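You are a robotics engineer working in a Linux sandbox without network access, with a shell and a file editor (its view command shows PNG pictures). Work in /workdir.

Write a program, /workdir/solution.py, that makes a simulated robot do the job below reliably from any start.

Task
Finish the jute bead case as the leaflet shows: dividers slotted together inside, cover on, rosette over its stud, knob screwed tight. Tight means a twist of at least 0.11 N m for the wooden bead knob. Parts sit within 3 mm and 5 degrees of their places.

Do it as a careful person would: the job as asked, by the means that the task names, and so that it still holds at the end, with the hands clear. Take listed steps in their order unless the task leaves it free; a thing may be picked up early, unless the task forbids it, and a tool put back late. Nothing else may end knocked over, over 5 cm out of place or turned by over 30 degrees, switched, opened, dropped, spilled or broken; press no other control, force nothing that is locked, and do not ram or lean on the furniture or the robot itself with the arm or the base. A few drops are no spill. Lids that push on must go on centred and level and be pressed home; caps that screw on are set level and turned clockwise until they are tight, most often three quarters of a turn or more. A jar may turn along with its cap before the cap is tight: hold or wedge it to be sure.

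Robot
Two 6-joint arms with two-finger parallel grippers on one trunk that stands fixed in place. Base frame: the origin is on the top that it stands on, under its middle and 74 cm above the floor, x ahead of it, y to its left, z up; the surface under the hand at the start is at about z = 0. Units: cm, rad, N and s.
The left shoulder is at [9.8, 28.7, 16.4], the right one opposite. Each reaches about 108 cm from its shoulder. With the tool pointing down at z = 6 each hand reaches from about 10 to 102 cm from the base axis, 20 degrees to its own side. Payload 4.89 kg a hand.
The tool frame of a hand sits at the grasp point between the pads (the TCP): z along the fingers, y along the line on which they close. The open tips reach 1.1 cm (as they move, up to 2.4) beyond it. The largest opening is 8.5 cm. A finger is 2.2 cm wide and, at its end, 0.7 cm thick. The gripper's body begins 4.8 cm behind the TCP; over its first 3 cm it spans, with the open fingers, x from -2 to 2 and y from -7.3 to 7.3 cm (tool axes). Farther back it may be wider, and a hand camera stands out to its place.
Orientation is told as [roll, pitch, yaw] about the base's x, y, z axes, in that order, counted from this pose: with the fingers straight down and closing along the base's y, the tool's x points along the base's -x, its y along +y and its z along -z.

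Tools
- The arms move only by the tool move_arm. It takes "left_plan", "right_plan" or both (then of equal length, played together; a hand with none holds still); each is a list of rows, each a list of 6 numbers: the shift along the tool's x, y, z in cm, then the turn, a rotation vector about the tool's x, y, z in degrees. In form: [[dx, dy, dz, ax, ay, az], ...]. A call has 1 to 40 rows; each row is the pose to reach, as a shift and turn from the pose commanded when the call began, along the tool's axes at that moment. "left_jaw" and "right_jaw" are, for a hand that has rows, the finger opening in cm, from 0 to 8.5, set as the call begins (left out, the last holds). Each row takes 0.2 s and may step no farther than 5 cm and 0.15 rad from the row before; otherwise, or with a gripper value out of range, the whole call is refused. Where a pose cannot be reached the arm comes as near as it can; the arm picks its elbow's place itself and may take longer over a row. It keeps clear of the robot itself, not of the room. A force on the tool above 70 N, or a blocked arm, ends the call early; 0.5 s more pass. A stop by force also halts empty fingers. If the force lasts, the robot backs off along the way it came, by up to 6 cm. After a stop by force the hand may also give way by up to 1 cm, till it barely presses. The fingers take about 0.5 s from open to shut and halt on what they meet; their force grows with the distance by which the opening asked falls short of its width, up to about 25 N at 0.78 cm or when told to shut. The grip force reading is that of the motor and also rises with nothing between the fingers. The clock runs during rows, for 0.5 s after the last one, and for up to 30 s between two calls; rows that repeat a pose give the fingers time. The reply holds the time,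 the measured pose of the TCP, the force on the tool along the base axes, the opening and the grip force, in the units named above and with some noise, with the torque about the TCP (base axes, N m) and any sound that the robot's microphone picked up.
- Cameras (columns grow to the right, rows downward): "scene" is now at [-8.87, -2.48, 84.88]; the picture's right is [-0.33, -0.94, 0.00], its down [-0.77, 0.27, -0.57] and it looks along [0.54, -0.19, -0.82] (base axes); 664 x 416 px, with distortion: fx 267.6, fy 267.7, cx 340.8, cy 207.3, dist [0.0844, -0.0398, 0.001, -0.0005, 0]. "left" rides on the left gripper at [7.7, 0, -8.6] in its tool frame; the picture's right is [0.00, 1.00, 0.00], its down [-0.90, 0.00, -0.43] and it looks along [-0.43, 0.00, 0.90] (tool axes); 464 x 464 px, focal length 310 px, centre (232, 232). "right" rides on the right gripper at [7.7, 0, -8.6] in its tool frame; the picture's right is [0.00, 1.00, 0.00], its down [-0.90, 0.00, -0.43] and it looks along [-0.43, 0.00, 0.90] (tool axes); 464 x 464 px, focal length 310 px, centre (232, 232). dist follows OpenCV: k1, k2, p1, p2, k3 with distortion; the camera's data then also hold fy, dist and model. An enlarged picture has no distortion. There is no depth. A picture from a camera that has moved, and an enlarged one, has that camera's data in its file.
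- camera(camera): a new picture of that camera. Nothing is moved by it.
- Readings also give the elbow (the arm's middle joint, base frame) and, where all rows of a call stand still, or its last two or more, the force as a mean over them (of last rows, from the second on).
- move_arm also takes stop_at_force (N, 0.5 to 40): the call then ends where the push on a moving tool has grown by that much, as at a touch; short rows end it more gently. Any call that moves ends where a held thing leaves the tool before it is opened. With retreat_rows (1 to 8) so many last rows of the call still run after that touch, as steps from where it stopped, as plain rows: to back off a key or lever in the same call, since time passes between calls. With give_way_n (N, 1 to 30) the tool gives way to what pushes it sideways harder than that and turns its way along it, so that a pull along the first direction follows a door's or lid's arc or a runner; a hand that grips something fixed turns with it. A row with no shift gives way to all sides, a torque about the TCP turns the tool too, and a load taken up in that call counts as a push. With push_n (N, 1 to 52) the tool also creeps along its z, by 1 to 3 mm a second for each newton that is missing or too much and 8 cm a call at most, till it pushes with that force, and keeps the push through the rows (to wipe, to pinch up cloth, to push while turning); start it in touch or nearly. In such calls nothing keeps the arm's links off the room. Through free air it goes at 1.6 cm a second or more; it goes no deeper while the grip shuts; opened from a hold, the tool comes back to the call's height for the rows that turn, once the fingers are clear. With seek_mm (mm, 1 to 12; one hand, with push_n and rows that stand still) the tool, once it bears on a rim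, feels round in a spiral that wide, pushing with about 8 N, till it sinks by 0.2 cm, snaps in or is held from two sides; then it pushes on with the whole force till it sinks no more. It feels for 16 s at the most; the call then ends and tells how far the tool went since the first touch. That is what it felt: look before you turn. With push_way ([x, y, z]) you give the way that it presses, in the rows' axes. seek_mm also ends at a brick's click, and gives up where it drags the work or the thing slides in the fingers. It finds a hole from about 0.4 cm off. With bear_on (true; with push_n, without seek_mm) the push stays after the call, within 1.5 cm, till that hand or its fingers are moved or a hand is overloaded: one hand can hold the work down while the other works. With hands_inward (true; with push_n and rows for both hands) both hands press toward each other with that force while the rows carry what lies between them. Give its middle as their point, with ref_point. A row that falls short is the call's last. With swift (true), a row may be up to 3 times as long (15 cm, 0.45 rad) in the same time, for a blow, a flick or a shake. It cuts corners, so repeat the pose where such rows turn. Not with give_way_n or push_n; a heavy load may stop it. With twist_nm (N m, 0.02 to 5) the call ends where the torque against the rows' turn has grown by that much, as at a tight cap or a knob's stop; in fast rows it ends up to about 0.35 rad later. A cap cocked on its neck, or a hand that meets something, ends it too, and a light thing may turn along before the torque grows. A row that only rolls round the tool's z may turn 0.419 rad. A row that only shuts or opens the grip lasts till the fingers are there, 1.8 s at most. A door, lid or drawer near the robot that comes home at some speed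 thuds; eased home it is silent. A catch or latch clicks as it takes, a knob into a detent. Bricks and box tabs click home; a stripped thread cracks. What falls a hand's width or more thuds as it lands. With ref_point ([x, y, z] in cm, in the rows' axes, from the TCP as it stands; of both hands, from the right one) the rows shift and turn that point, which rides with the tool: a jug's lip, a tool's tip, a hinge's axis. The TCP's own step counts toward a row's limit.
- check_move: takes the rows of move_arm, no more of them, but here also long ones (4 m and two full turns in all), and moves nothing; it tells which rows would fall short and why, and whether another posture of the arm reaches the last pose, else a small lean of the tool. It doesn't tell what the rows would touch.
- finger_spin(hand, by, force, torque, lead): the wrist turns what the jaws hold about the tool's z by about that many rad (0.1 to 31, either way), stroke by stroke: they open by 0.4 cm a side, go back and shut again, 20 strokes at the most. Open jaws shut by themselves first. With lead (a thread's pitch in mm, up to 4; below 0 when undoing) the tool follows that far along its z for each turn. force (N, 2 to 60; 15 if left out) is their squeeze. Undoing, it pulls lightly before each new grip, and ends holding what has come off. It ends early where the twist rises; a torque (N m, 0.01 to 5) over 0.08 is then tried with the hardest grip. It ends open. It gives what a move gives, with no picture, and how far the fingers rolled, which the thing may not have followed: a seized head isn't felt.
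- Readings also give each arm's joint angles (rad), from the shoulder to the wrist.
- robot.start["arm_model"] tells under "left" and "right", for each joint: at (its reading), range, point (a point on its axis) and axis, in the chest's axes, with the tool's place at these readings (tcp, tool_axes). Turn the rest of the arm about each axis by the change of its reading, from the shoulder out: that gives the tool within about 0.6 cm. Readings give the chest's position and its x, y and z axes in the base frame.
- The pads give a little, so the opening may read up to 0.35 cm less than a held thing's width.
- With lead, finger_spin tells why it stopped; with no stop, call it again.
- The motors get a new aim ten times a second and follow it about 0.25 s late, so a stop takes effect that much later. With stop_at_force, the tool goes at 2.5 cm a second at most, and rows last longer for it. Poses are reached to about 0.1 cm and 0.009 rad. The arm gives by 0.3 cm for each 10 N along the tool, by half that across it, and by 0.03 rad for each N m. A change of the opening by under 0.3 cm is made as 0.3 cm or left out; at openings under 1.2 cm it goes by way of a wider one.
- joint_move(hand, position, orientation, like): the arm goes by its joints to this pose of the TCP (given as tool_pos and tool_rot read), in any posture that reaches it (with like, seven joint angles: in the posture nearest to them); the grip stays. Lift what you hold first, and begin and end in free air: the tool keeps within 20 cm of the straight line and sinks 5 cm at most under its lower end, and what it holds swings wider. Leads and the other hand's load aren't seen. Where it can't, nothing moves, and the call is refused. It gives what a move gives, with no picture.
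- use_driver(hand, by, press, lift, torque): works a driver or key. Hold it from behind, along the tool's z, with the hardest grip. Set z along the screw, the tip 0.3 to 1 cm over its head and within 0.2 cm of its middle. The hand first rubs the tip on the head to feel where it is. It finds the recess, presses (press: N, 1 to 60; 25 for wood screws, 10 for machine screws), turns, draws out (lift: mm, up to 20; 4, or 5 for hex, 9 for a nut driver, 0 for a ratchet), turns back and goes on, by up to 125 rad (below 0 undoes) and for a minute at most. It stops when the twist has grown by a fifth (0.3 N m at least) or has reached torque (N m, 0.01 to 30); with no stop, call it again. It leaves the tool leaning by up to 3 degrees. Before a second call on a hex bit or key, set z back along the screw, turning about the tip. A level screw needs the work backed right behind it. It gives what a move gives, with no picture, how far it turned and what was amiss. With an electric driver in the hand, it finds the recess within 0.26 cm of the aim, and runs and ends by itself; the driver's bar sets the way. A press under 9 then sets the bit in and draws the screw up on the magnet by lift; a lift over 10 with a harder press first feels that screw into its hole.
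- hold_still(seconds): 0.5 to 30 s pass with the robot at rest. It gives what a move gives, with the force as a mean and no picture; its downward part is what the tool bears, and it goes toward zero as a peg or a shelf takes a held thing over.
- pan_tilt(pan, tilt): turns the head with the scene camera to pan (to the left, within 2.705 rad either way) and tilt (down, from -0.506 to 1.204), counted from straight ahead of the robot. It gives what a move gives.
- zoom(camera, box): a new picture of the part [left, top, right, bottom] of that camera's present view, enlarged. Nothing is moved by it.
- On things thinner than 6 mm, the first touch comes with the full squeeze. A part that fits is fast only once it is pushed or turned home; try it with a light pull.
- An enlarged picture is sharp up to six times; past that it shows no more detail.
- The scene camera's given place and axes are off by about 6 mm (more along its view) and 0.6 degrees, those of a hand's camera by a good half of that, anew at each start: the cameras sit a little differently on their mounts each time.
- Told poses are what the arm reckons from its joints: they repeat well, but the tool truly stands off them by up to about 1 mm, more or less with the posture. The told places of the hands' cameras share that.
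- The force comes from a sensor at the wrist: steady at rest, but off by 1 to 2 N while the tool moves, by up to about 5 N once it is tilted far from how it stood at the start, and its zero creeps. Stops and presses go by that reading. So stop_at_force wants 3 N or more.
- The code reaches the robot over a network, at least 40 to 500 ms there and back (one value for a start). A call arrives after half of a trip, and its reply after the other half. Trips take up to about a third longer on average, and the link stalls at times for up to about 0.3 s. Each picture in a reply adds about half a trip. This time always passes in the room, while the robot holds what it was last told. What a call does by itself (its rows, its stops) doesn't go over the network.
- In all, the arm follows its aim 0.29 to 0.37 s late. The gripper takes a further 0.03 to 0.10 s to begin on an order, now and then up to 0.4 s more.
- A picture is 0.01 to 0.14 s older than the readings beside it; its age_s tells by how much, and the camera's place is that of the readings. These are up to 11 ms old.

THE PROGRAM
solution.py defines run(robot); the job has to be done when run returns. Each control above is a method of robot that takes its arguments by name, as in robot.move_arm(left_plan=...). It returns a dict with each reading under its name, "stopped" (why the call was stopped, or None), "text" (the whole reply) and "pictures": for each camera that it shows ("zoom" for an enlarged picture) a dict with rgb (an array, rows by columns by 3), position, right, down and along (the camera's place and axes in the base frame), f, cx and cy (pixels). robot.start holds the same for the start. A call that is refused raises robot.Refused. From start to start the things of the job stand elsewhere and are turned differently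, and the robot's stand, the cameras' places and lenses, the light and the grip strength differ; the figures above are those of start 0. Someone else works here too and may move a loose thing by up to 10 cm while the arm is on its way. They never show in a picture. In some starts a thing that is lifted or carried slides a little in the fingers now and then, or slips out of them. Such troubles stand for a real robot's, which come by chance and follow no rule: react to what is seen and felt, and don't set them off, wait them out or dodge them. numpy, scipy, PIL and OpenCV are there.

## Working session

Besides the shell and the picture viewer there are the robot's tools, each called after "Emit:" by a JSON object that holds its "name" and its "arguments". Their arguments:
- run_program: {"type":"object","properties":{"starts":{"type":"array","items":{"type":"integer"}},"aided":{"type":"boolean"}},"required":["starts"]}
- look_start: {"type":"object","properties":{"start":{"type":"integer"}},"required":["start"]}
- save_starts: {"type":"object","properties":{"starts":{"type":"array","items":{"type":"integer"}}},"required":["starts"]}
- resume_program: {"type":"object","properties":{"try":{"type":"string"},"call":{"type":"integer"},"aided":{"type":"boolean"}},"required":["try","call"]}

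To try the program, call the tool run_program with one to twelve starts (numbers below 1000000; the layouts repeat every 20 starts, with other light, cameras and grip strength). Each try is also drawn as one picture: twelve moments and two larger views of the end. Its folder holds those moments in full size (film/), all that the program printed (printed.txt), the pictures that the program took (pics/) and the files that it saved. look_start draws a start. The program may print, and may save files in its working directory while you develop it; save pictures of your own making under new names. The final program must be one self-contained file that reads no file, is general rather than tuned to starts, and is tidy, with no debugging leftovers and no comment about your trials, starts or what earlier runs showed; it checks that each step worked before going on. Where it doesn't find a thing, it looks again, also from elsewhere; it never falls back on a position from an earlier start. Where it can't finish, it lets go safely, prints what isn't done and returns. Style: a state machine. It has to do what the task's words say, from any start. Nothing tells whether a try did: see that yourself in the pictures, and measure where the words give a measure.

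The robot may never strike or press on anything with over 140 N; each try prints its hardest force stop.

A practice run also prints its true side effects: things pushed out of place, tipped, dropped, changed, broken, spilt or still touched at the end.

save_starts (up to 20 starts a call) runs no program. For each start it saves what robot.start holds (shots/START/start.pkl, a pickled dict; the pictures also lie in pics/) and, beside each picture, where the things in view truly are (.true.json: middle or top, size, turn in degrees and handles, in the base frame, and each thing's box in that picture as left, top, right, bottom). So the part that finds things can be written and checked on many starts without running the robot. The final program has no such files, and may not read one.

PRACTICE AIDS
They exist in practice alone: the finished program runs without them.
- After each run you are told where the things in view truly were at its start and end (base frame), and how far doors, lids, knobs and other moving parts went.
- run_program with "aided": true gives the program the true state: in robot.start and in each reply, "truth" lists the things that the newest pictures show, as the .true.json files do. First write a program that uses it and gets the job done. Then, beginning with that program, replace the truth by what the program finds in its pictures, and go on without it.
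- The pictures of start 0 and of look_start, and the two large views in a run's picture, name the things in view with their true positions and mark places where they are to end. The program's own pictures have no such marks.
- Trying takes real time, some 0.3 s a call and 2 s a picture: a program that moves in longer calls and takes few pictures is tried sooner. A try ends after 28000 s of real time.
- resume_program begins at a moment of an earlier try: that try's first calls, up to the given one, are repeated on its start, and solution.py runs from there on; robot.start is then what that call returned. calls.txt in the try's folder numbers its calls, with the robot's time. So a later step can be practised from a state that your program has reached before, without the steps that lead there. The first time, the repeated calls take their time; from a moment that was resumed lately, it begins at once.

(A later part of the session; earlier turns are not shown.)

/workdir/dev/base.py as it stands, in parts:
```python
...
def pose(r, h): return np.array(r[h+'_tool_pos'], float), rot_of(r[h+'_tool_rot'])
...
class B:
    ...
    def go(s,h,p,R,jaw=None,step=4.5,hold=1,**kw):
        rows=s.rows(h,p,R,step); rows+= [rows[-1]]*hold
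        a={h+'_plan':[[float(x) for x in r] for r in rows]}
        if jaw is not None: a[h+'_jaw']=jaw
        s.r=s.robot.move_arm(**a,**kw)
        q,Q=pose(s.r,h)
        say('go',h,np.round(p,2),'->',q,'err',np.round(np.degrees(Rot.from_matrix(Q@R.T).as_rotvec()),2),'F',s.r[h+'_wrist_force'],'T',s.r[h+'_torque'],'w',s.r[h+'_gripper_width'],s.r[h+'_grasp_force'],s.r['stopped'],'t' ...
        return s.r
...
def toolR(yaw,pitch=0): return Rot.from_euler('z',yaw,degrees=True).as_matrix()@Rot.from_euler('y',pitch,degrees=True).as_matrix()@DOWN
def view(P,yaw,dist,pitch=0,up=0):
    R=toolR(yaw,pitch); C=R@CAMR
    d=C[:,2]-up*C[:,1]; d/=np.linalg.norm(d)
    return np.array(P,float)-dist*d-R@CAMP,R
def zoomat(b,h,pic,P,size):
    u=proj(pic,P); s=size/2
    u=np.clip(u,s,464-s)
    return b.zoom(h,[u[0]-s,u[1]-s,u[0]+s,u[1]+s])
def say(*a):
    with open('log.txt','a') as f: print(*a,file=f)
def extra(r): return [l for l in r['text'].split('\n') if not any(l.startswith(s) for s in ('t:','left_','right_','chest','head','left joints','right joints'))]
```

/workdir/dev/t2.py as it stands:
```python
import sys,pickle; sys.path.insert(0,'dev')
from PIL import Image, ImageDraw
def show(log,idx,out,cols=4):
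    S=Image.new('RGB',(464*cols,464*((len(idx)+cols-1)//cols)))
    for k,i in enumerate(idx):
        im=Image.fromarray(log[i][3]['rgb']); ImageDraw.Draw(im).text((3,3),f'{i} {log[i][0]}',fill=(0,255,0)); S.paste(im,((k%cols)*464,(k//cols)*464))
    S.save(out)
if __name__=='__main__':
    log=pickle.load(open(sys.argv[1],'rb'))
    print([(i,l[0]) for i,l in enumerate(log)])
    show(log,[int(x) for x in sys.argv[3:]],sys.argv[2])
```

```bash
cd /workdir; D=$(ls -d runs/* | tail -1); sed -e 's/; the commanded.*got//; s/ err \[[^]]*\]//; s/ T \[[^]]*\]//; s/the force on the tool changed by as much as was asked/F/' $D/log.txt | cut -c1-420; python3 dev/t2.py $D/log.pkl pics/a.png 2 6 8 10 13 15 17 19 | cut -c1-400
```

```text
go right [ 30 -22  16] -> [ 30.02 -22.06  16.08] F [-1.2, 0.8, 0.1] w 6.53 0.0 None t 136.0 []
go right [ 23.23 -26.3    9.34] -> [ 23.2  -26.29   9.35] F [-0.8, 0.1, -0.4] w 6.53 0.1 None t 137.6 []
go right [ 22.23 -26.3    3.34] -> [ 22.22 -26.26   3.4 ] F [-1.5, 0.6, -0.4] w 6.53 0.2 None t 139.7 []
go right [ 22.23 -26.3    3.34] -> [ 22.27 -26.32   3.41] F [-1.8, 0.9, 4.0] w 4.28 23.0 None t 141.3 []
   truth [('pierced r', [21.0, -26.4, 1.4], -86.0, 24)]
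go right [ 23.23 -26.3    6.34] -> [ 23.18 -26.28   6.3 ] F [-1.4, 0.2, -1.1] w 4.28 22.9 None t 143.2 []
go right [ 32.5 -21.    6. ] -> [ 32.53 -20.99   5.95] F [-1.5, -0.8, -1.1] w 4.28 22.4 None t 144.8 []
   truth [('pierced r', [30.6, -21.0, 4.5], -87.0, 4)]
go right [ 32.5 -21.    1.5] -> [ 32.51 -20.99   3.24] F [-0.4, 0.2, 0.0] w 4.25 22.5 stopped in row 8 (right hand): F t 147.3 []
   truth [('pierced r', [30.6, -21.0, 1.8], -88.0, 4)]
go right [ 32.51 -20.99   3.24] -> [ 32.51 -20.99   3.24] F [-0.6, 0.5, -1.1] w 6.53 0.1 None t 148.9 []
go right [ 32.51 -20.99   9.24] -> [ 32.5  -21.01   9.29] F [-1.5, -0.3, -1.9] w 6.53 0.0 None t 150.3 []
   truth [('pierced r', [30.6, -21.0, 1.4], -87.0, 0)]
go right [ 30.6 -21.    8. ] -> [ 30.61 -21.02   7.98] F [0.7, 0.3, 0.4] w 6.53 0.1 None t 152.7 []
go right [ 30.6  -21.     3.25] -> [ 30.58 -21.01   3.2 ] F [0.6, 1.0, 1.0] w 6.53 0.0 None t 154.5 []
go right [ 30.6  -21.     3.25] -> [ 30.58 -21.     3.28] F [0.3, 0.7, 0.6] w 4.25 22.4 None t 156.0 []
go right [ 30.6 -21.   14. ] -> [ 30.57 -20.87  13.97] F [0.2, 0.1, 0.0] w 4.25 22.6 None t 157.6 []
   truth [('pierced r', [30.6, -20.9, 12.0], -87.0, 0)]
go right [32.5  0.5 13. ] -> [32.52  0.48 12.97] F [0.4, 0.0, 0.2] w 4.25 22.1 None t 160.1 []
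   truth [('pierced r', [32.6, 0.5, 11.0], -87.0, 0)]
go right [32.5  0.5 24. ] -> [32.47  0.49 24.04] F [-0.9, 1.5, -1.5] w 4.25 22.3 None t 164.1 []
go left [32.5  12.77 27.39] -> [32.54 12.71 27.38] F [0.7, -2.1, -3.1] w 8.53 0.0 None t 167.9 []
go left [32.5   7.77 27.39] -> [32.48  7.82 27.42] F [0.5, -2.0, -2.8] w 8.53 0.0 None t 169.3 []
go left [32.5  15.77 27.39] -> [32.5  15.74 27.32] F [0.9, -2.4, -3.0] w 8.53 0.1 None t 171.2 []
go right [32.5  0.5 13. ] -> [32.48  0.43 12.98] F [0.4, 0.8, 0.8] w 4.25 22.5 None t 174.8 []
go right [32.5  0.5  9.8] -> [32.53  0.54 10.24] F [0.3, 0.0, 0.4] w 4.25 22.9 stopped in row 11 (right hand): F t 177.8 []
   truth [('pierced r', [32.6, 0.5, 8.3], -87.0, 0)]
["stopped in row 11 (right hand): F"]
go right [32.53  0.54 10.24] -> [32.53  0.54 10.25] F [0.5, 0.0, 0.7] w 6.55 0.0 None t 179.6 []
go right [32.5  0.5 16. ] -> [32.45  0.45 16.  ] F [0.2, 0.9, -0.1] w 6.55 0.1 None t 181.0 []
   truth [('pierced r', [32.6, 0.5, 8.4], -87.0, 0)]
go right [ 21.7 -12.9  16. ] -> [ 21.76 -12.83  15.99] F [0.3, 0.5, 0.0] w 4.05 0.0 None t 183.3 []
go right [ 21.7 -12.9   3.7] -> [ 21.68 -12.99   3.7 ] F [0.0, 0.3, 1.3] w 4.05 0.1 None t 185.7 []
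go right [ 21.7 -12.9   3.7] -> [ 21.67 -12.92   3.67] F [0.0, -0.5, 0.8] w 2.35 24.0 None t 187.3 []
go right [ 21.7 -12.9  16. ] -> [ 21.71 -12.91  16.01] F [0.6, 0.5, 0.1] w 2.35 23.6 None t 189.4 []
   truth [('wooden be', [21.8, -12.9, 14.2], 97.0, 0)]
go right [32.5  0.5 24. ] -> [32.55  0.5  24.01] F [-2.3, 1.6, -0.6] w 2.33 24.0 None t 193.0 []
go left [32.5   7.77 27.39] -> [32.51  7.83 27.39] F [1.0, -2.4, -2.7] w 8.53 0.0 None t 194.4 []
go left [32.5  25.77 27.39] -> [32.45 25.7  27.38] F [0.3, -2.4, -2.9] w 8.53 0.0 None t 196.8 []
go right [32.5  0.5 13.6] -> [32.48  0.46 13.53] F [0.2, 0.8, 1.0] w 2.33 23.9 None t 200.4 []
   truth [('wooden be', [32.5, 0.5, 11.8], 103.0, 1)]
go right [32.5  0.5 10.5] -> [32.47  0.47 12.18] F [-0.2, 0.5, 1.8] w 2.33 23.9 stopped in row 10 (right hand): F t 203.4 []
   truth [('wooden be', [32.5, 0.5, 10.4], 106.0, 0)]
["stopped in row 10 (right hand): F"]
265.4 [32.56, 0.46, 11.89] [0.003, 0.009, -1.918] 3.52 None ['fingers rolled: 17.628', 'strokes: 7']
   truth [('wooden be', [32.5, 0.5, 10.1], 178.0, 0)]
335.1 [32.45, 0.48, 11.8] [-0.002, -0.005, -1.911] 3.52 None ['fingers rolled: 18.85', 'strokes: 7']
   truth [('wooden be', [32.5, 0.5, 9.8], 179.0, 0)]
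357.9 [32.45, 0.47, 11.78] [0.002, 0.0, -0.461] 3.52 the twist at the wrist rose to the torque asked for ['fingers rolled: 1.414', 'strokes: 3', 'stopped: the twist at the wrist rose to the torque asked for']
   truth [('wooden be', [32.5, 0.5, 9.8], 84.0, 0)]
[(0, 'ros'), (1, 'ros'), (2, 'rosz'), (3, 'ros'), (4, 'ros'), (5, 'ros'), (6, 'rosz'), (7, 'ros'), (8, 'rosz'), (9, 'under'), (10, 'underz'), (11, 'ros'), (12, 'ros'), (13, 'rosz'), (14, 'knob'), (15, 'knobz'), (16, 'under'), (17, 'underz'), (18, 'knob'), (19, 'knobz'), (20, 'knob'), (21, 'knobz'), (22, 'knob'), (23, 'knob'), (24, 'knob')]
```

View /workdir/pics/a.png

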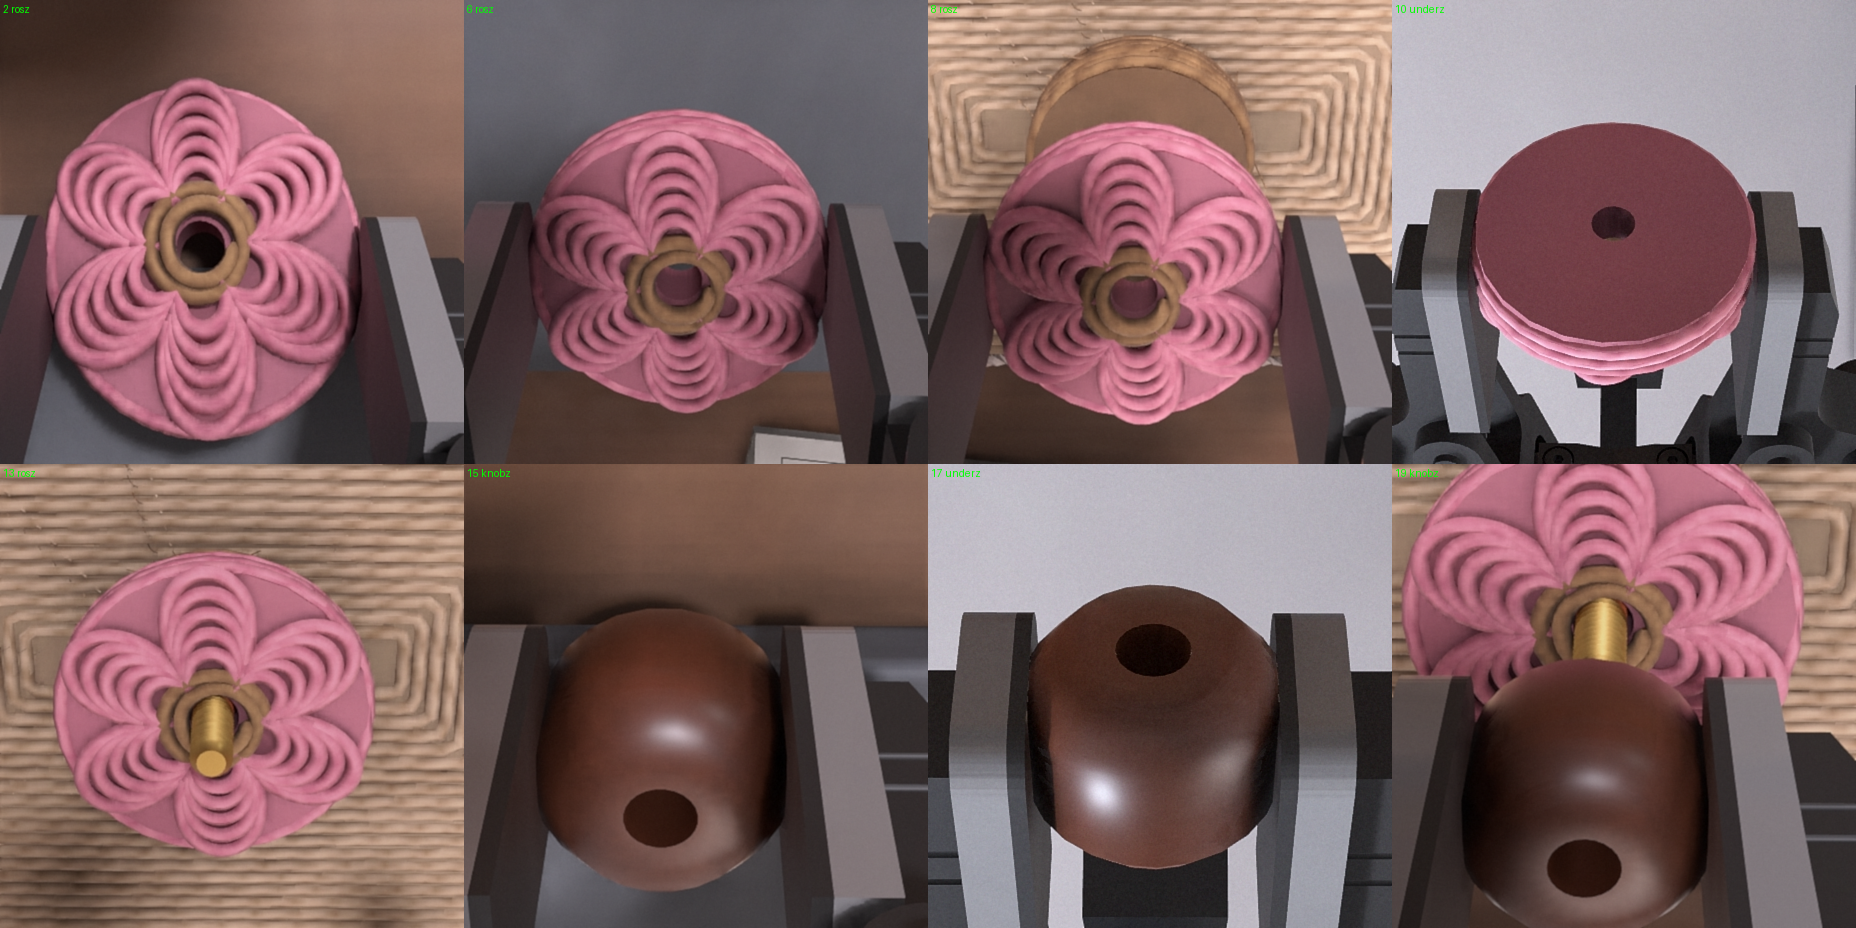

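```bash
cd /workdir; D=runs/009_start1; tail -24 $D/calls.txt | tr '\n' ';'; cat > dev/ex8.py <<'EOF'
def run(robot):
    b=B(robot); log=[]
    def pic(h,tag,zs=()):
        r=robot.camera(camera=h); b.r['truth']=r.get('truth'); p=r['pictures'][h]; log.append((tag,h,dict(b.r),p))
        for Q,s in zs: log.append((tag+'z',h,dict(b.r),zoomat(b,h,p,Q,s)))
    b.r=robot.hold_still(seconds=0.5)
    h='right'
    b.go(h,[32.5,.5,24],toolR(90,-50)); p,R=pose(b.r,h); K=p+R[:,2]*1.85
    for pit in (-14.5,-10):
        p,R=view(K,-90,24,pit,0.25); 
        p,R=view(K,-90,20,pit+14,0.25); b.go('left',p+[0,3,3],R); b.go('left',p,R); pic('left','side',[(K,78)])
    pickle.dump(log,open('log.pkl','wb'))
EOF
cat > dev/ex9.py <<'EOF'
def run(robot):
    b=B(robot); h='right'
    b.r=robot.hold_still(seconds=0.5)
    for tq in (0.12,0.2,0.3,0.4,0.5):
        b.r=robot.move_arm(right_plan=[[0]*6]*4,right_jaw=0); t0=b.r['right_torque']
        rows=[[0,0,0,0,0,1.5*k] for k in range(1,31)]
        b.r=robot.move_arm(right_plan=rows,twist_nm=tq); say(tq,t0,b.r['right_torque'],b.r['right_tool_rot'],extra(b.r),[(x['name'],x['centre'],x['yaw']) for x in b.r['truth'] if 'knob' in x['name'] or 'cover' in x['name']])
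        b.r=robot.hold_still(seconds=0.5); say(b.r['right_torque'])
        b.r=robot.move_arm(right_plan=[[0]*6]*3,right_jaw=3.5)
EOF
cat dev/base.py dev/ex9.py > solution.py
```

```text
127 181.4 s zoom;128 183.3 s move_arm;129 185.7 s move_arm;130 187.3 s move_arm;131 187.5 s camera;132 187.7 s zoom;133 189.4 s move_arm;134 193.0 s move_arm;135 194.4 s move_arm;136 194.6 s camera;137 194.9 s zoom;138 196.8 s move_arm;139 200.4 s move_arm;140 200.6 s camera;141 200.8 s zoom;142 203.4 s move_arm;143 203.6 s camera;144 203.8 s zoom;145 265.4 s finger_spin;146 265.6 s camera;147 335.1 s finger_spin;148 335.3 s camera;149 357.9 s finger_spin;150 358.0 s camera;
```

Emit:
{"name": "resume_program", "arguments": {"try": "009_start1", "call": 150, "aided": true}}

```text
start 1: the program ran to its end; ended at 406 s after 21 calls; force stops 0; side effects: none; picture: runs/010_start1/film.png
truly, at the start (base frame, cm): long card divider middle [32.5, 14.0, 2.8], turned 0.0 degrees; long card divider middle [32.5, 19.5, 2.8], turned 0.0 degrees; short card divider middle [32.5, 25.0, 2.8], turned 0.0 degrees; short card divider middle [32.5, 30.5, 2.8], turned 0.0 degrees; short card divider middle [32.5, 36.0, 2.8], turned 0.0 degrees; bead case cover middle [32.5, -21.0, 3.2], turned -90.0 degrees; pierced rosette middle [21.3, -26.3, 1.3], turned -94.0 degrees; wooden bead knob middle [21.7, -12.9, 1.9], turned 97.0 degrees; bead case leaflet middle [58.9, 0.6, 13.3], turned -98.0 degrees; jute bead case middle [32.5, 0.5, 3.5], turned -90.0 degrees; project board middle [32.5, 0.5, 1.4], turned -90.0 degrees
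truly, at the end (base frame, cm): bead case cover middle [32.5, 0.5, 7.7], turned -91.0 degrees; pierced rosette middle [32.5, 0.5, 8.3], turned -87.0 degrees; wooden bead knob middle [32.5, 0.5, 9.8], turned 65.0 degrees; jute bead case middle [32.5, 0.5, 3.5], turned -91.0 degrees; project board middle [32.5, 0.5, 1.4], turned -90.0 degrees; bead case leaflet middle [58.9, 0.6, 13.3], turned -98.0 degrees
```

```bash
cd /workdir; cut -c1-400 runs/010_start1/log.txt; cat dev/base.py dev/ex8.py > solution.py
```

```text
0.12 [-0.01, 0.03, 0.0] [-0.01, 0.08, -0.04] [-0.003, -0.01, 0.225] ['stopped in row 4 (right hand): the torque grew by the amount asked; the commanded pose is now the measured one'] [('bead case cover', [32.5, 0.6, 7.7], -91.0), ('wooden bead knob', [32.5, 0.6, 9.8], 68.0)]
[0.03, 0.05, -0.01]
0.2 [0.05, 0.13, 0.01] [-0.04, 0.12, -0.04] [-0.002, -0.011, -0.087] ['stopped in row 14 (right hand): the torque grew by the amount asked; the commanded pose is now the measured one'] [('bead case cover', [32.5, 0.5, 7.7], -90.0), ('wooden bead knob', [32.5, 0.5, 9.8], 68.0)]
[-0.03, 0.08, -0.03]
0.3 [-0.05, 0.09, -0.01] [-0.08, 0.1, -0.04] [-0.002, -0.01, -0.123] ['stopped in row 4 (right hand): the torque grew by the amount asked; the commanded pose is now the measured one'] [('bead case cover', [32.5, 0.5, 7.7], -91.0), ('wooden bead knob', [32.5, 0.5, 9.8], 68.0)]
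[-0.11, 0.12, -0.01]
0.4 [-0.13, 0.08, 0.02] [0.0, 0.13, 0.2] [0.002, -0.009, -0.895] [] [('bead case cover', [32.5, 0.5, 7.7], -91.0), ('wooden bead knob', [32.5, 0.5, 9.8], 66.0)]
[0.01, 0.1, 0.18]
0.5 [0.09, 0.06, -0.01] [0.0, 0.15, 0.12] [0.007, -0.005, -1.686] [] [('bead case cover', [32.5, 0.5, 7.7], -91.0), ('wooden bead knob', [32.5, 0.5, 9.8], 65.0)]
[0.0, 0.12, 0.11]
```

Emit:
{"name": "resume_program", "arguments": {"try": "009_start1", "call": 133}}

```text
start 1: the program ran to its end; ended at 202 s after 10 calls; force stops 0; side effects: bb knob is still touched; picture: runs/011_start1/film.png
truly, at the start (base frame, cm): long card divider middle [32.5, 14.0, 2.8], turned 0.0 degrees; long card divider middle [32.5, 19.5, 2.8], turned 0.0 degrees; short card divider middle [32.5, 25.0, 2.8], turned 0.0 degrees; short card divider middle [32.5, 30.5, 2.8], turned 0.0 degrees; short card divider middle [32.5, 36.0, 2.8], turned 0.0 degrees; bead case cover middle [32.5, -21.0, 3.2], turned -90.0 degrees; pierced rosette middle [21.3, -26.3, 1.3], turned -94.0 degrees; wooden bead knob middle [21.7, -12.9, 1.9], turned 97.0 degrees; bead case leaflet middle [58.9, 0.6, 13.3], turned -98.0 degrees; jute bead case middle [32.5, 0.5, 3.5], turned -90.0 degrees; project board middle [32.5, 0.5, 1.4], turned -90.0 degrees
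truly, at the end (base frame, cm): bead case cover middle [32.5, 0.5, 7.7], turned -90.0 degrees; pierced rosette middle [32.5, 0.5, 8.4], turned -87.0 degrees; wooden bead knob middle [32.5, 1.9, 22.9], turned -176.0 degrees; jute bead case middle [32.5, 0.5, 3.5], turned -90.0 degrees; project board middle [32.5, 0.5, 1.4], turned -90.0 degrees; bead case leaflet middle [58.9, 0.6, 13.3], turned -98.0 degrees
```

```bash
cd /workdir; python3 dev/t2.py runs/011_start1/log.pkl pics/a.png 0 1 3
```

```text
[(0, 'side'), (1, 'sidez'), (2, 'side'), (3, 'sidez')]
```

View /workdir/pics/a.png

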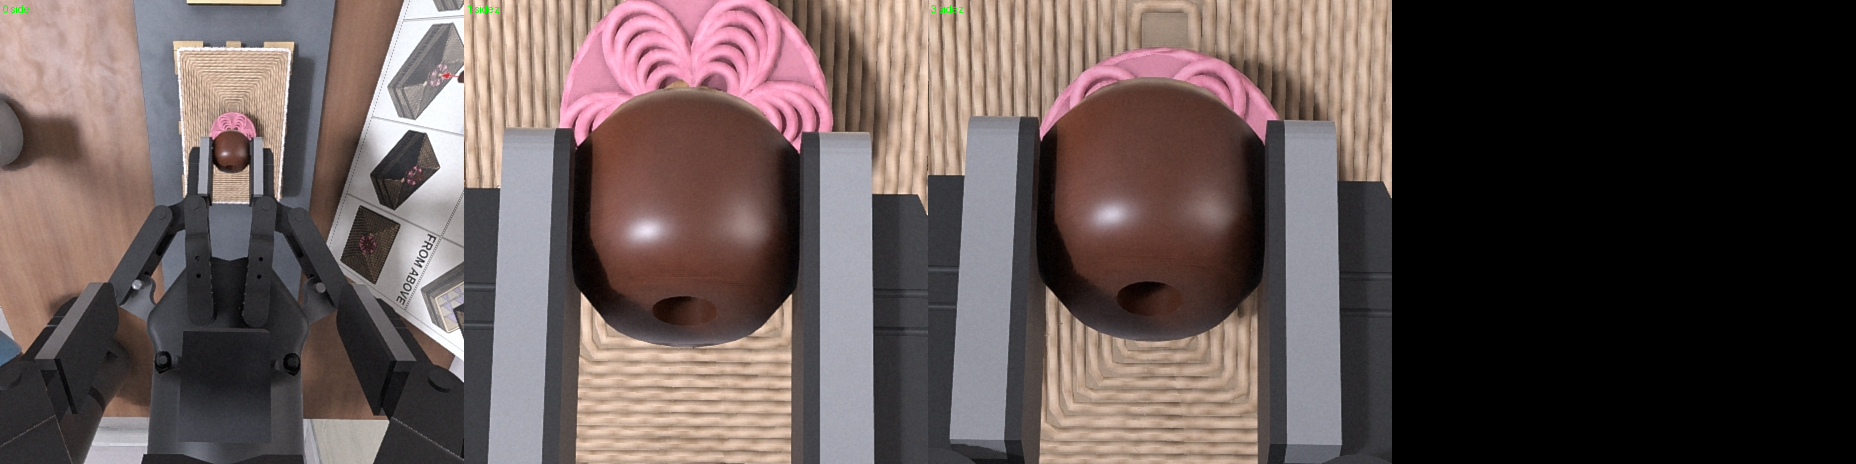

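```bash
cd /workdir && ls -la . dev runs shots | head -100 && cat dev/base.py && cat dev/geo.py
```

```text
.:
total 32
drwxr-xr-x  7 agent agent 4096 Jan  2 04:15 .
drwxr-xr-x 22 root  root  4096 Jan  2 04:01 ..
drwxr-xr-x  2 agent agent 4096 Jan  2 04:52 dev
drwxr-xr-x  2 agent agent 4096 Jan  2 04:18 pics
drwxr-xr-x 19 agent agent 4096 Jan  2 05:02 runs
drwxr-xr-x 22 agent agent 4096 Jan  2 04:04 shots
-rw-r--r--  1 agent agent 3061 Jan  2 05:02 solution.py
drwxr-xr-x  3 agent agent 4096 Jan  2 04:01 start0

dev:
total 76
drwxr-xr-x 2 agent agent 4096 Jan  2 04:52 .
drwxr-xr-x 7 agent agent 4096 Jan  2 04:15 ..
-rw-r--r-- 1 agent agent 2461 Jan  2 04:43 base.py
-rw-r--r-- 1 agent agent 1245 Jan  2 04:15 ex1.py
-rw-r--r-- 1 agent agent 1664 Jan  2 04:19 ex2.py
-rw-r--r-- 1 agent agent 2237 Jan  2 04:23 ex3.py
-rw-r--r-- 1 agent agent 1830 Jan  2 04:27 ex4.py
-rw-r--r-- 1 agent agent 1045 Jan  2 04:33 ex5.py
-rw-r--r-- 1 agent agent 2912 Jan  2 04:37 ex6.py
-rw-r--r-- 1 agent agent 2687 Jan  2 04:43 ex7.py
-rw-r--r-- 1 agent agent  600 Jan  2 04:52 ex8.py
-rw-r--r-- 1 agent agent  613 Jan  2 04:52 ex9.py
-rw-r--r-- 1 agent agent 1873 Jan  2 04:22 g1.py
-rw-r--r-- 1 agent agent 2281 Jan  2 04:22 g2.py
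-rw-r--r-- 1 agent agent 3639 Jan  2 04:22 geo.py
-rw-r--r-- 1 agent agent  389 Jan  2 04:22 mount1.pkl
-rw-r--r-- 1 agent agent  661 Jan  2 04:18 sheet.py
-rw-r--r-- 1 agent agent  699 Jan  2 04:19 t1.py
-rw-r--r-- 1 agent agent  545 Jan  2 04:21 t2.py

runs:
total 76
drwxr-xr-x 19 agent agent 4096 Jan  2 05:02 .
drwxr-xr-x  7 agent agent 4096 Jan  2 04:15 ..
drwxr-xr-x  3 agent agent 4096 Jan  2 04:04 002_start1
drwxr-xr-x  4 agent agent 4096 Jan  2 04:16 003_start1
drwxr-xr-x  4 agent agent 4096 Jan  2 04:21 004_start1
drwxr-xr-x  4 agent agent 4096 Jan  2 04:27 005_start1
drwxr-xr-x  4 agent agent 4096 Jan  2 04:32 006_start1
drwxr-xr-x  4 agent agent 4096 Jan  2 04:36 007_start1
drwxr-xr-x  4 agent agent 4096 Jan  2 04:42 008_start0
drwxr-xr-x  4 agent agent 4096 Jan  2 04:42 008_start2
drwxr-xr-x  4 agent agent 4096 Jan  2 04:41 008_start3
drwxr-xr-x  4 agent agent 4096 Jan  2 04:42 008_start4
drwxr-xr-x  4 agent agent 4096 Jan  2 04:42 008_start5
drwxr-xr-x  4 agent agent 4096 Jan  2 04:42 008_start6
drwxr-xr-x  4 agent agent 4096 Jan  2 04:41 008_start7
drwxr-xr-x  4 agent agent 4096 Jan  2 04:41 008_start8
drwxr-xr-x  4 agent agent 4096 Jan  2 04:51 009_start1
drwxr-xr-x  4 agent agent 4096 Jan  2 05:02 010_start1
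drwxr-xr-x  4 agent agent 4096 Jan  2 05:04 011_start1

shots:
total 88
drwxr-xr-x 22 agent agent 4096 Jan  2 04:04 .
drwxr-xr-x  7 agent agent 4096 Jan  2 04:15 ..
drwxr-xr-x  3 agent agent 4096 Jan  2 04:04 0
drwxr-xr-x  3 agent agent 4096 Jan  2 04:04 1
drwxr-xr-x  3 agent agent 4096 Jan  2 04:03 10
drwxr-xr-x  3 agent agent 4096 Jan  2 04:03 11
drwxr-xr-x  3 agent agent 4096 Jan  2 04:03 12
drwxr-xr-x  3 agent agent 4096 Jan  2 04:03 13
drwxr-xr-x  3 agent agent 4096 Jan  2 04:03 14
drwxr-xr-x  3 agent agent 4096 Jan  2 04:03 15
drwxr-xr-x  3 agent agent 4096 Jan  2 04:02 16
drwxr-xr-x  3 agent agent 4096 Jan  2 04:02 17
drwxr-xr-x  3 agent agent 4096 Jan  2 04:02 18
drwxr-xr-x  3 agent agent 4096 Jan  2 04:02 19
drwxr-xr-x  3 agent agent 4096 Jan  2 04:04 2
drwxr-xr-x  3 agent agent 4096 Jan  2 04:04 3
drwxr-xr-x  3 agent agent 4096 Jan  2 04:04 4
drwxr-xr-x  3 agent agent 4096 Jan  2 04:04 5
drwxr-xr-x  3 agent agent 4096 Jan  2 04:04 6
drwxr-xr-x  3 agent agent 4096 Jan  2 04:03 7
drwxr-xr-x  3 agent agent 4096 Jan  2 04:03 8
drwxr-xr-x  3 agent agent 4096 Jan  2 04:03 9
import numpy as np, cv2, pickle, math
from scipy.spatial.transform import Rotation as Rot
DOWN = np.diag([-1.0, 1.0, -1.0])
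def rot_of(rpy): return Rot.from_euler('xyz', rpy).as_matrix() @ DOWN
def pose(r, h): return np.array(r[h+'_tool_pos'], float), rot_of(r[h+'_tool_rot'])
def yawR(deg): return rot_of([0,0,math.radians(deg)])
class B:
    def __init__(s, robot):
        s.robot=robot; s.r=robot.start; s.n=0
    def rows(s,h,p,R,step=4.5,turn=0.14):
        p0,R0=pose(s.r,h)
        d=R0.T@(np.array(p,float)-p0); rv=Rot.from_matrix(R0.T@R).as_rotvec()
        n=max(1,int(np.ceil(max(np.linalg.norm(d)/step,np.linalg.norm(rv)/turn))))
        return [list(d*k/n)+list(np.degrees(rv)*k/n) for k in range(1,n+1)]
    def go(s,h,p,R,jaw=None,step=4.5,hold=1,**kw):
        rows=s.rows(h,p,R,step); rows+= [rows[-1]]*hold
        a={h+'_plan':[[float(x) for x in r] for r in rows]}
        if jaw is not None: a[h+'_jaw']=jaw
        s.r=s.robot.move_arm(**a,**kw)
        q,Q=pose(s.r,h)
        say('go',h,np.round(p,2),'->',q,'err',np.round(np.degrees(Rot.from_matrix(Q@R.T).as_rotvec()),2),'F',s.r[h+'_wrist_force'],'T',s.r[h+'_torque'],'w',s.r[h+'_gripper_width'],s.r[h+'_grasp_force'],s.r['stopped'],'t',s.r['t'], list(s.r.get('pictures',{})))
        return s.r
    def cam(s,c): 
        r=s.robot.camera(camera=c); return r['pictures'][c]
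    def zoom(s,c,box):
        r=s.robot.zoom(camera=c,box=[int(round(x)) for x in box]); return r['pictures']['zoom']
def proj(pic,P):
    d=np.asarray(P,float)-pic['position']
    z=d@pic['along']
    return np.stack([pic['cx']+pic['f']*(d@pic['right'])/z, pic['cy']+pic.get('fy',pic['f'])*(d@pic['down'])/z],-1)
CAMP=np.array([7.75,0,-8.7]); _a=math.radians(25.5)
CAMR=np.array([[0,1,0],[-math.cos(_a),0,-math.sin(_a)],[-math.sin(_a),0,math.cos(_a)]]).T
def toolR(yaw,pitch=0): return Rot.from_euler('z',yaw,degrees=True).as_matrix()@Rot.from_euler('y',pitch,degrees=True).as_matrix()@DOWN
def view(P,yaw,dist,pitch=0,up=0):
    R=toolR(yaw,pitch); C=R@CAMR
    d=C[:,2]-up*C[:,1]; d/=np.linalg.norm(d)
    return np.array(P,float)-dist*d-R@CAMP,R
def zoomat(b,h,pic,P,size):
    u=proj(pic,P); s=size/2
    u=np.clip(u,s,464-s)
    return b.zoom(h,[u[0]-s,u[1]-s,u[0]+s,u[1]+s])
def say(*a):
    with open('log.txt','a') as f: print(*a,file=f)
def extra(r): return [l for l in r['text'].split('\n') if not any(l.startswith(s) for s in ('t:','left_','right_','chest','head','left joints','right joints'))]
import numpy as np, cv2, pickle, math, sys
from scipy.spatial.transform import Rotation as Rot
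from scipy.optimize import least_squares
np.set_printoptions(precision=3,suppress=True,linewidth=200)
def T(p=(0,0,0),rv=(0,0,0)):
    M=np.eye(4); M[:3,:3]=Rot.from_rotvec(rv).as_matrix(); M[:3,3]=p; return M
def T6(x): return T(x[:3],x[3:6])
def told(pic):
    M=np.eye(4); R=np.stack([pic['right'],pic['down'],pic['along']],1); u,_,v=np.linalg.svd(R); M[:3,:3]=u@v; M[:3,3]=pic['position']; return M
def ap(M,P): return np.asarray(P,float)@M[:3,:3].T+M[:3,3]
def proj(pic,C,P):
    q=(np.asarray(P,float)-C[:3,3])@C[:3,:3]
    return q[...,:2]/q[...,2:]*pic['f']+[pic['cx']-.5,pic['cy']-.5]
def ray(pic,C,uv):
    d=np.array([(uv[0]+.5-pic['cx'])/pic['f'],(uv[1]+.5-pic['cy'])/pic['f'],1.0]); return C[:3,:3]@d
def hit(pic,C,uv,axis,val):
    d=ray(pic,C,uv); return C[:3,3]+d*(val-C[axis,3])/d[axis]
def seg(a,b,step=0.4):
    a=np.array(a,float);b=np.array(b,float);L=np.linalg.norm(b-a);n=max(2,int(L/step))
    t=(np.arange(n)+.5)/n
    return np.hstack([a+np.outer(t,b-a),np.tile((b-a)/L,(n,1))])
def rect(l,w,z,m=0.6,n=(30,20)):
    out=[]
    for s in (1,-1):
        t=np.linspace(-1,1,n[0]); out.append(np.stack([t*(l/2-m),t*0+s*w/2,t*0+z,t*0+1,t*0,t*0],1))
        t=np.linspace(-1,1,n[1]); out.append(np.stack([t*0+s*l/2,t*(w/2-m),t*0+z,t*0,t*0+1,t*0],1))
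    return np.vstack(out)
def search(pic,uv,nrm,rng):
    img=pic.setdefault('_f',cv2.GaussianBlur(pic['rgb'].astype(np.float32),(0,0),0.7))
    s=np.arange(-rng-1,rng+1.01,0.5); tan=nrm[:,::-1]*[1,-1]
    prof=0
    for k in (-1.5,0,1.5):
        g=(uv[:,None]+nrm[:,None]*s[None,:,None]+tan[:,None]*k).astype(np.float32)
        prof=prof+cv2.remap(img,g[...,0],g[...,1],cv2.INTER_LINEAR,borderMode=cv2.BORDER_REPLICATE)/3
    gr=np.linalg.norm(prof[:,2:]-prof[:,:-2],axis=2); s=s[1:-1]
    i=np.argmax((gr*np.exp(-0.5*(s/rng/1.2)**2))[:,1:-1],1)+1; r=np.arange(len(uv))
    a,b,c=gr[r,i-1],gr[r,i],gr[r,i+1]
    off=s[i]+0.5*np.clip(0.5*(a-c)/np.minimum(a-2*b+c,-1e-6),-1,1)
    h,w=img.shape[:2]
    ok=(b>4)&(uv[:,0]>3)&(uv[:,0]<w-4)&(uv[:,1]>3)&(uv[:,1]<h-4)
    return off,ok
def fit(build,x0,rngs,prior=None,verbose=True):
    x=np.array(x0,float)
    for rng in rngs:
        cor=[]
        for pic,C,M,S in build(x):
            P=ap(M,S[:,:3]); uv=proj(pic,C,P); t=proj(pic,C,P+0.01*S[:,3:]@M[:3,:3].T)-uv
            t/=np.linalg.norm(t,axis=1,keepdims=True); n=t[:,::-1]*[1,-1]
            z=pic['f']/309.5
            off,ok=search(pic,uv,n,max(2,rng*z))
            cor.append((uv+n*off[:,None],n,ok,z))
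        def res(x):
            out=[(((proj(pic,C,ap(M,S[:,:3]))-q)*n).sum(1)/z)[ok] for (pic,C,M,S),(q,n,ok,z) in zip(build(x),cor)]
            return out
        f=lambda x: np.concatenate(res(x)+([prior(x)] if prior else []))
        x=least_squares(f,x,loss='cauchy',f_scale=max(0.3,rng/5),max_nfev=8,x_scale='jac').x
    if verbose: print('med res',[round(float(np.median(abs(r))),2) for r in res(x)])
    return x
def draw(pic,C,M,S,scale=1,col=(0,255,0),im=None):
    im=cv2.resize(pic['rgb'],None,fx=scale,fy=scale,interpolation=cv2.INTER_CUBIC) if im is None else im
    for u,v in (proj(pic,C,ap(M,S[:,:3]))+.5)*scale-.5:
        if abs(u)<1e4 and abs(v)<1e4: cv2.circle(im,(int(u*16),int(v*16)),14,col,-1,cv2.LINE_AA,4)
    return im
def save(ims,out,cols=4):
    h=max(i.shape[0] for i in ims); w=max(i.shape[1] for i in ims)
    S=np.zeros((h*((len(ims)+cols-1)//cols),w*min(cols,len(ims)),3),np.uint8)
    for k,i in enumerate(ims): S[(k//cols)*h:(k//cols)*h+i.shape[0],(k%cols)*w:(k%cols)*w+i.shape[1]]=i
    cv2.imwrite(out,S[...,::-1])
```

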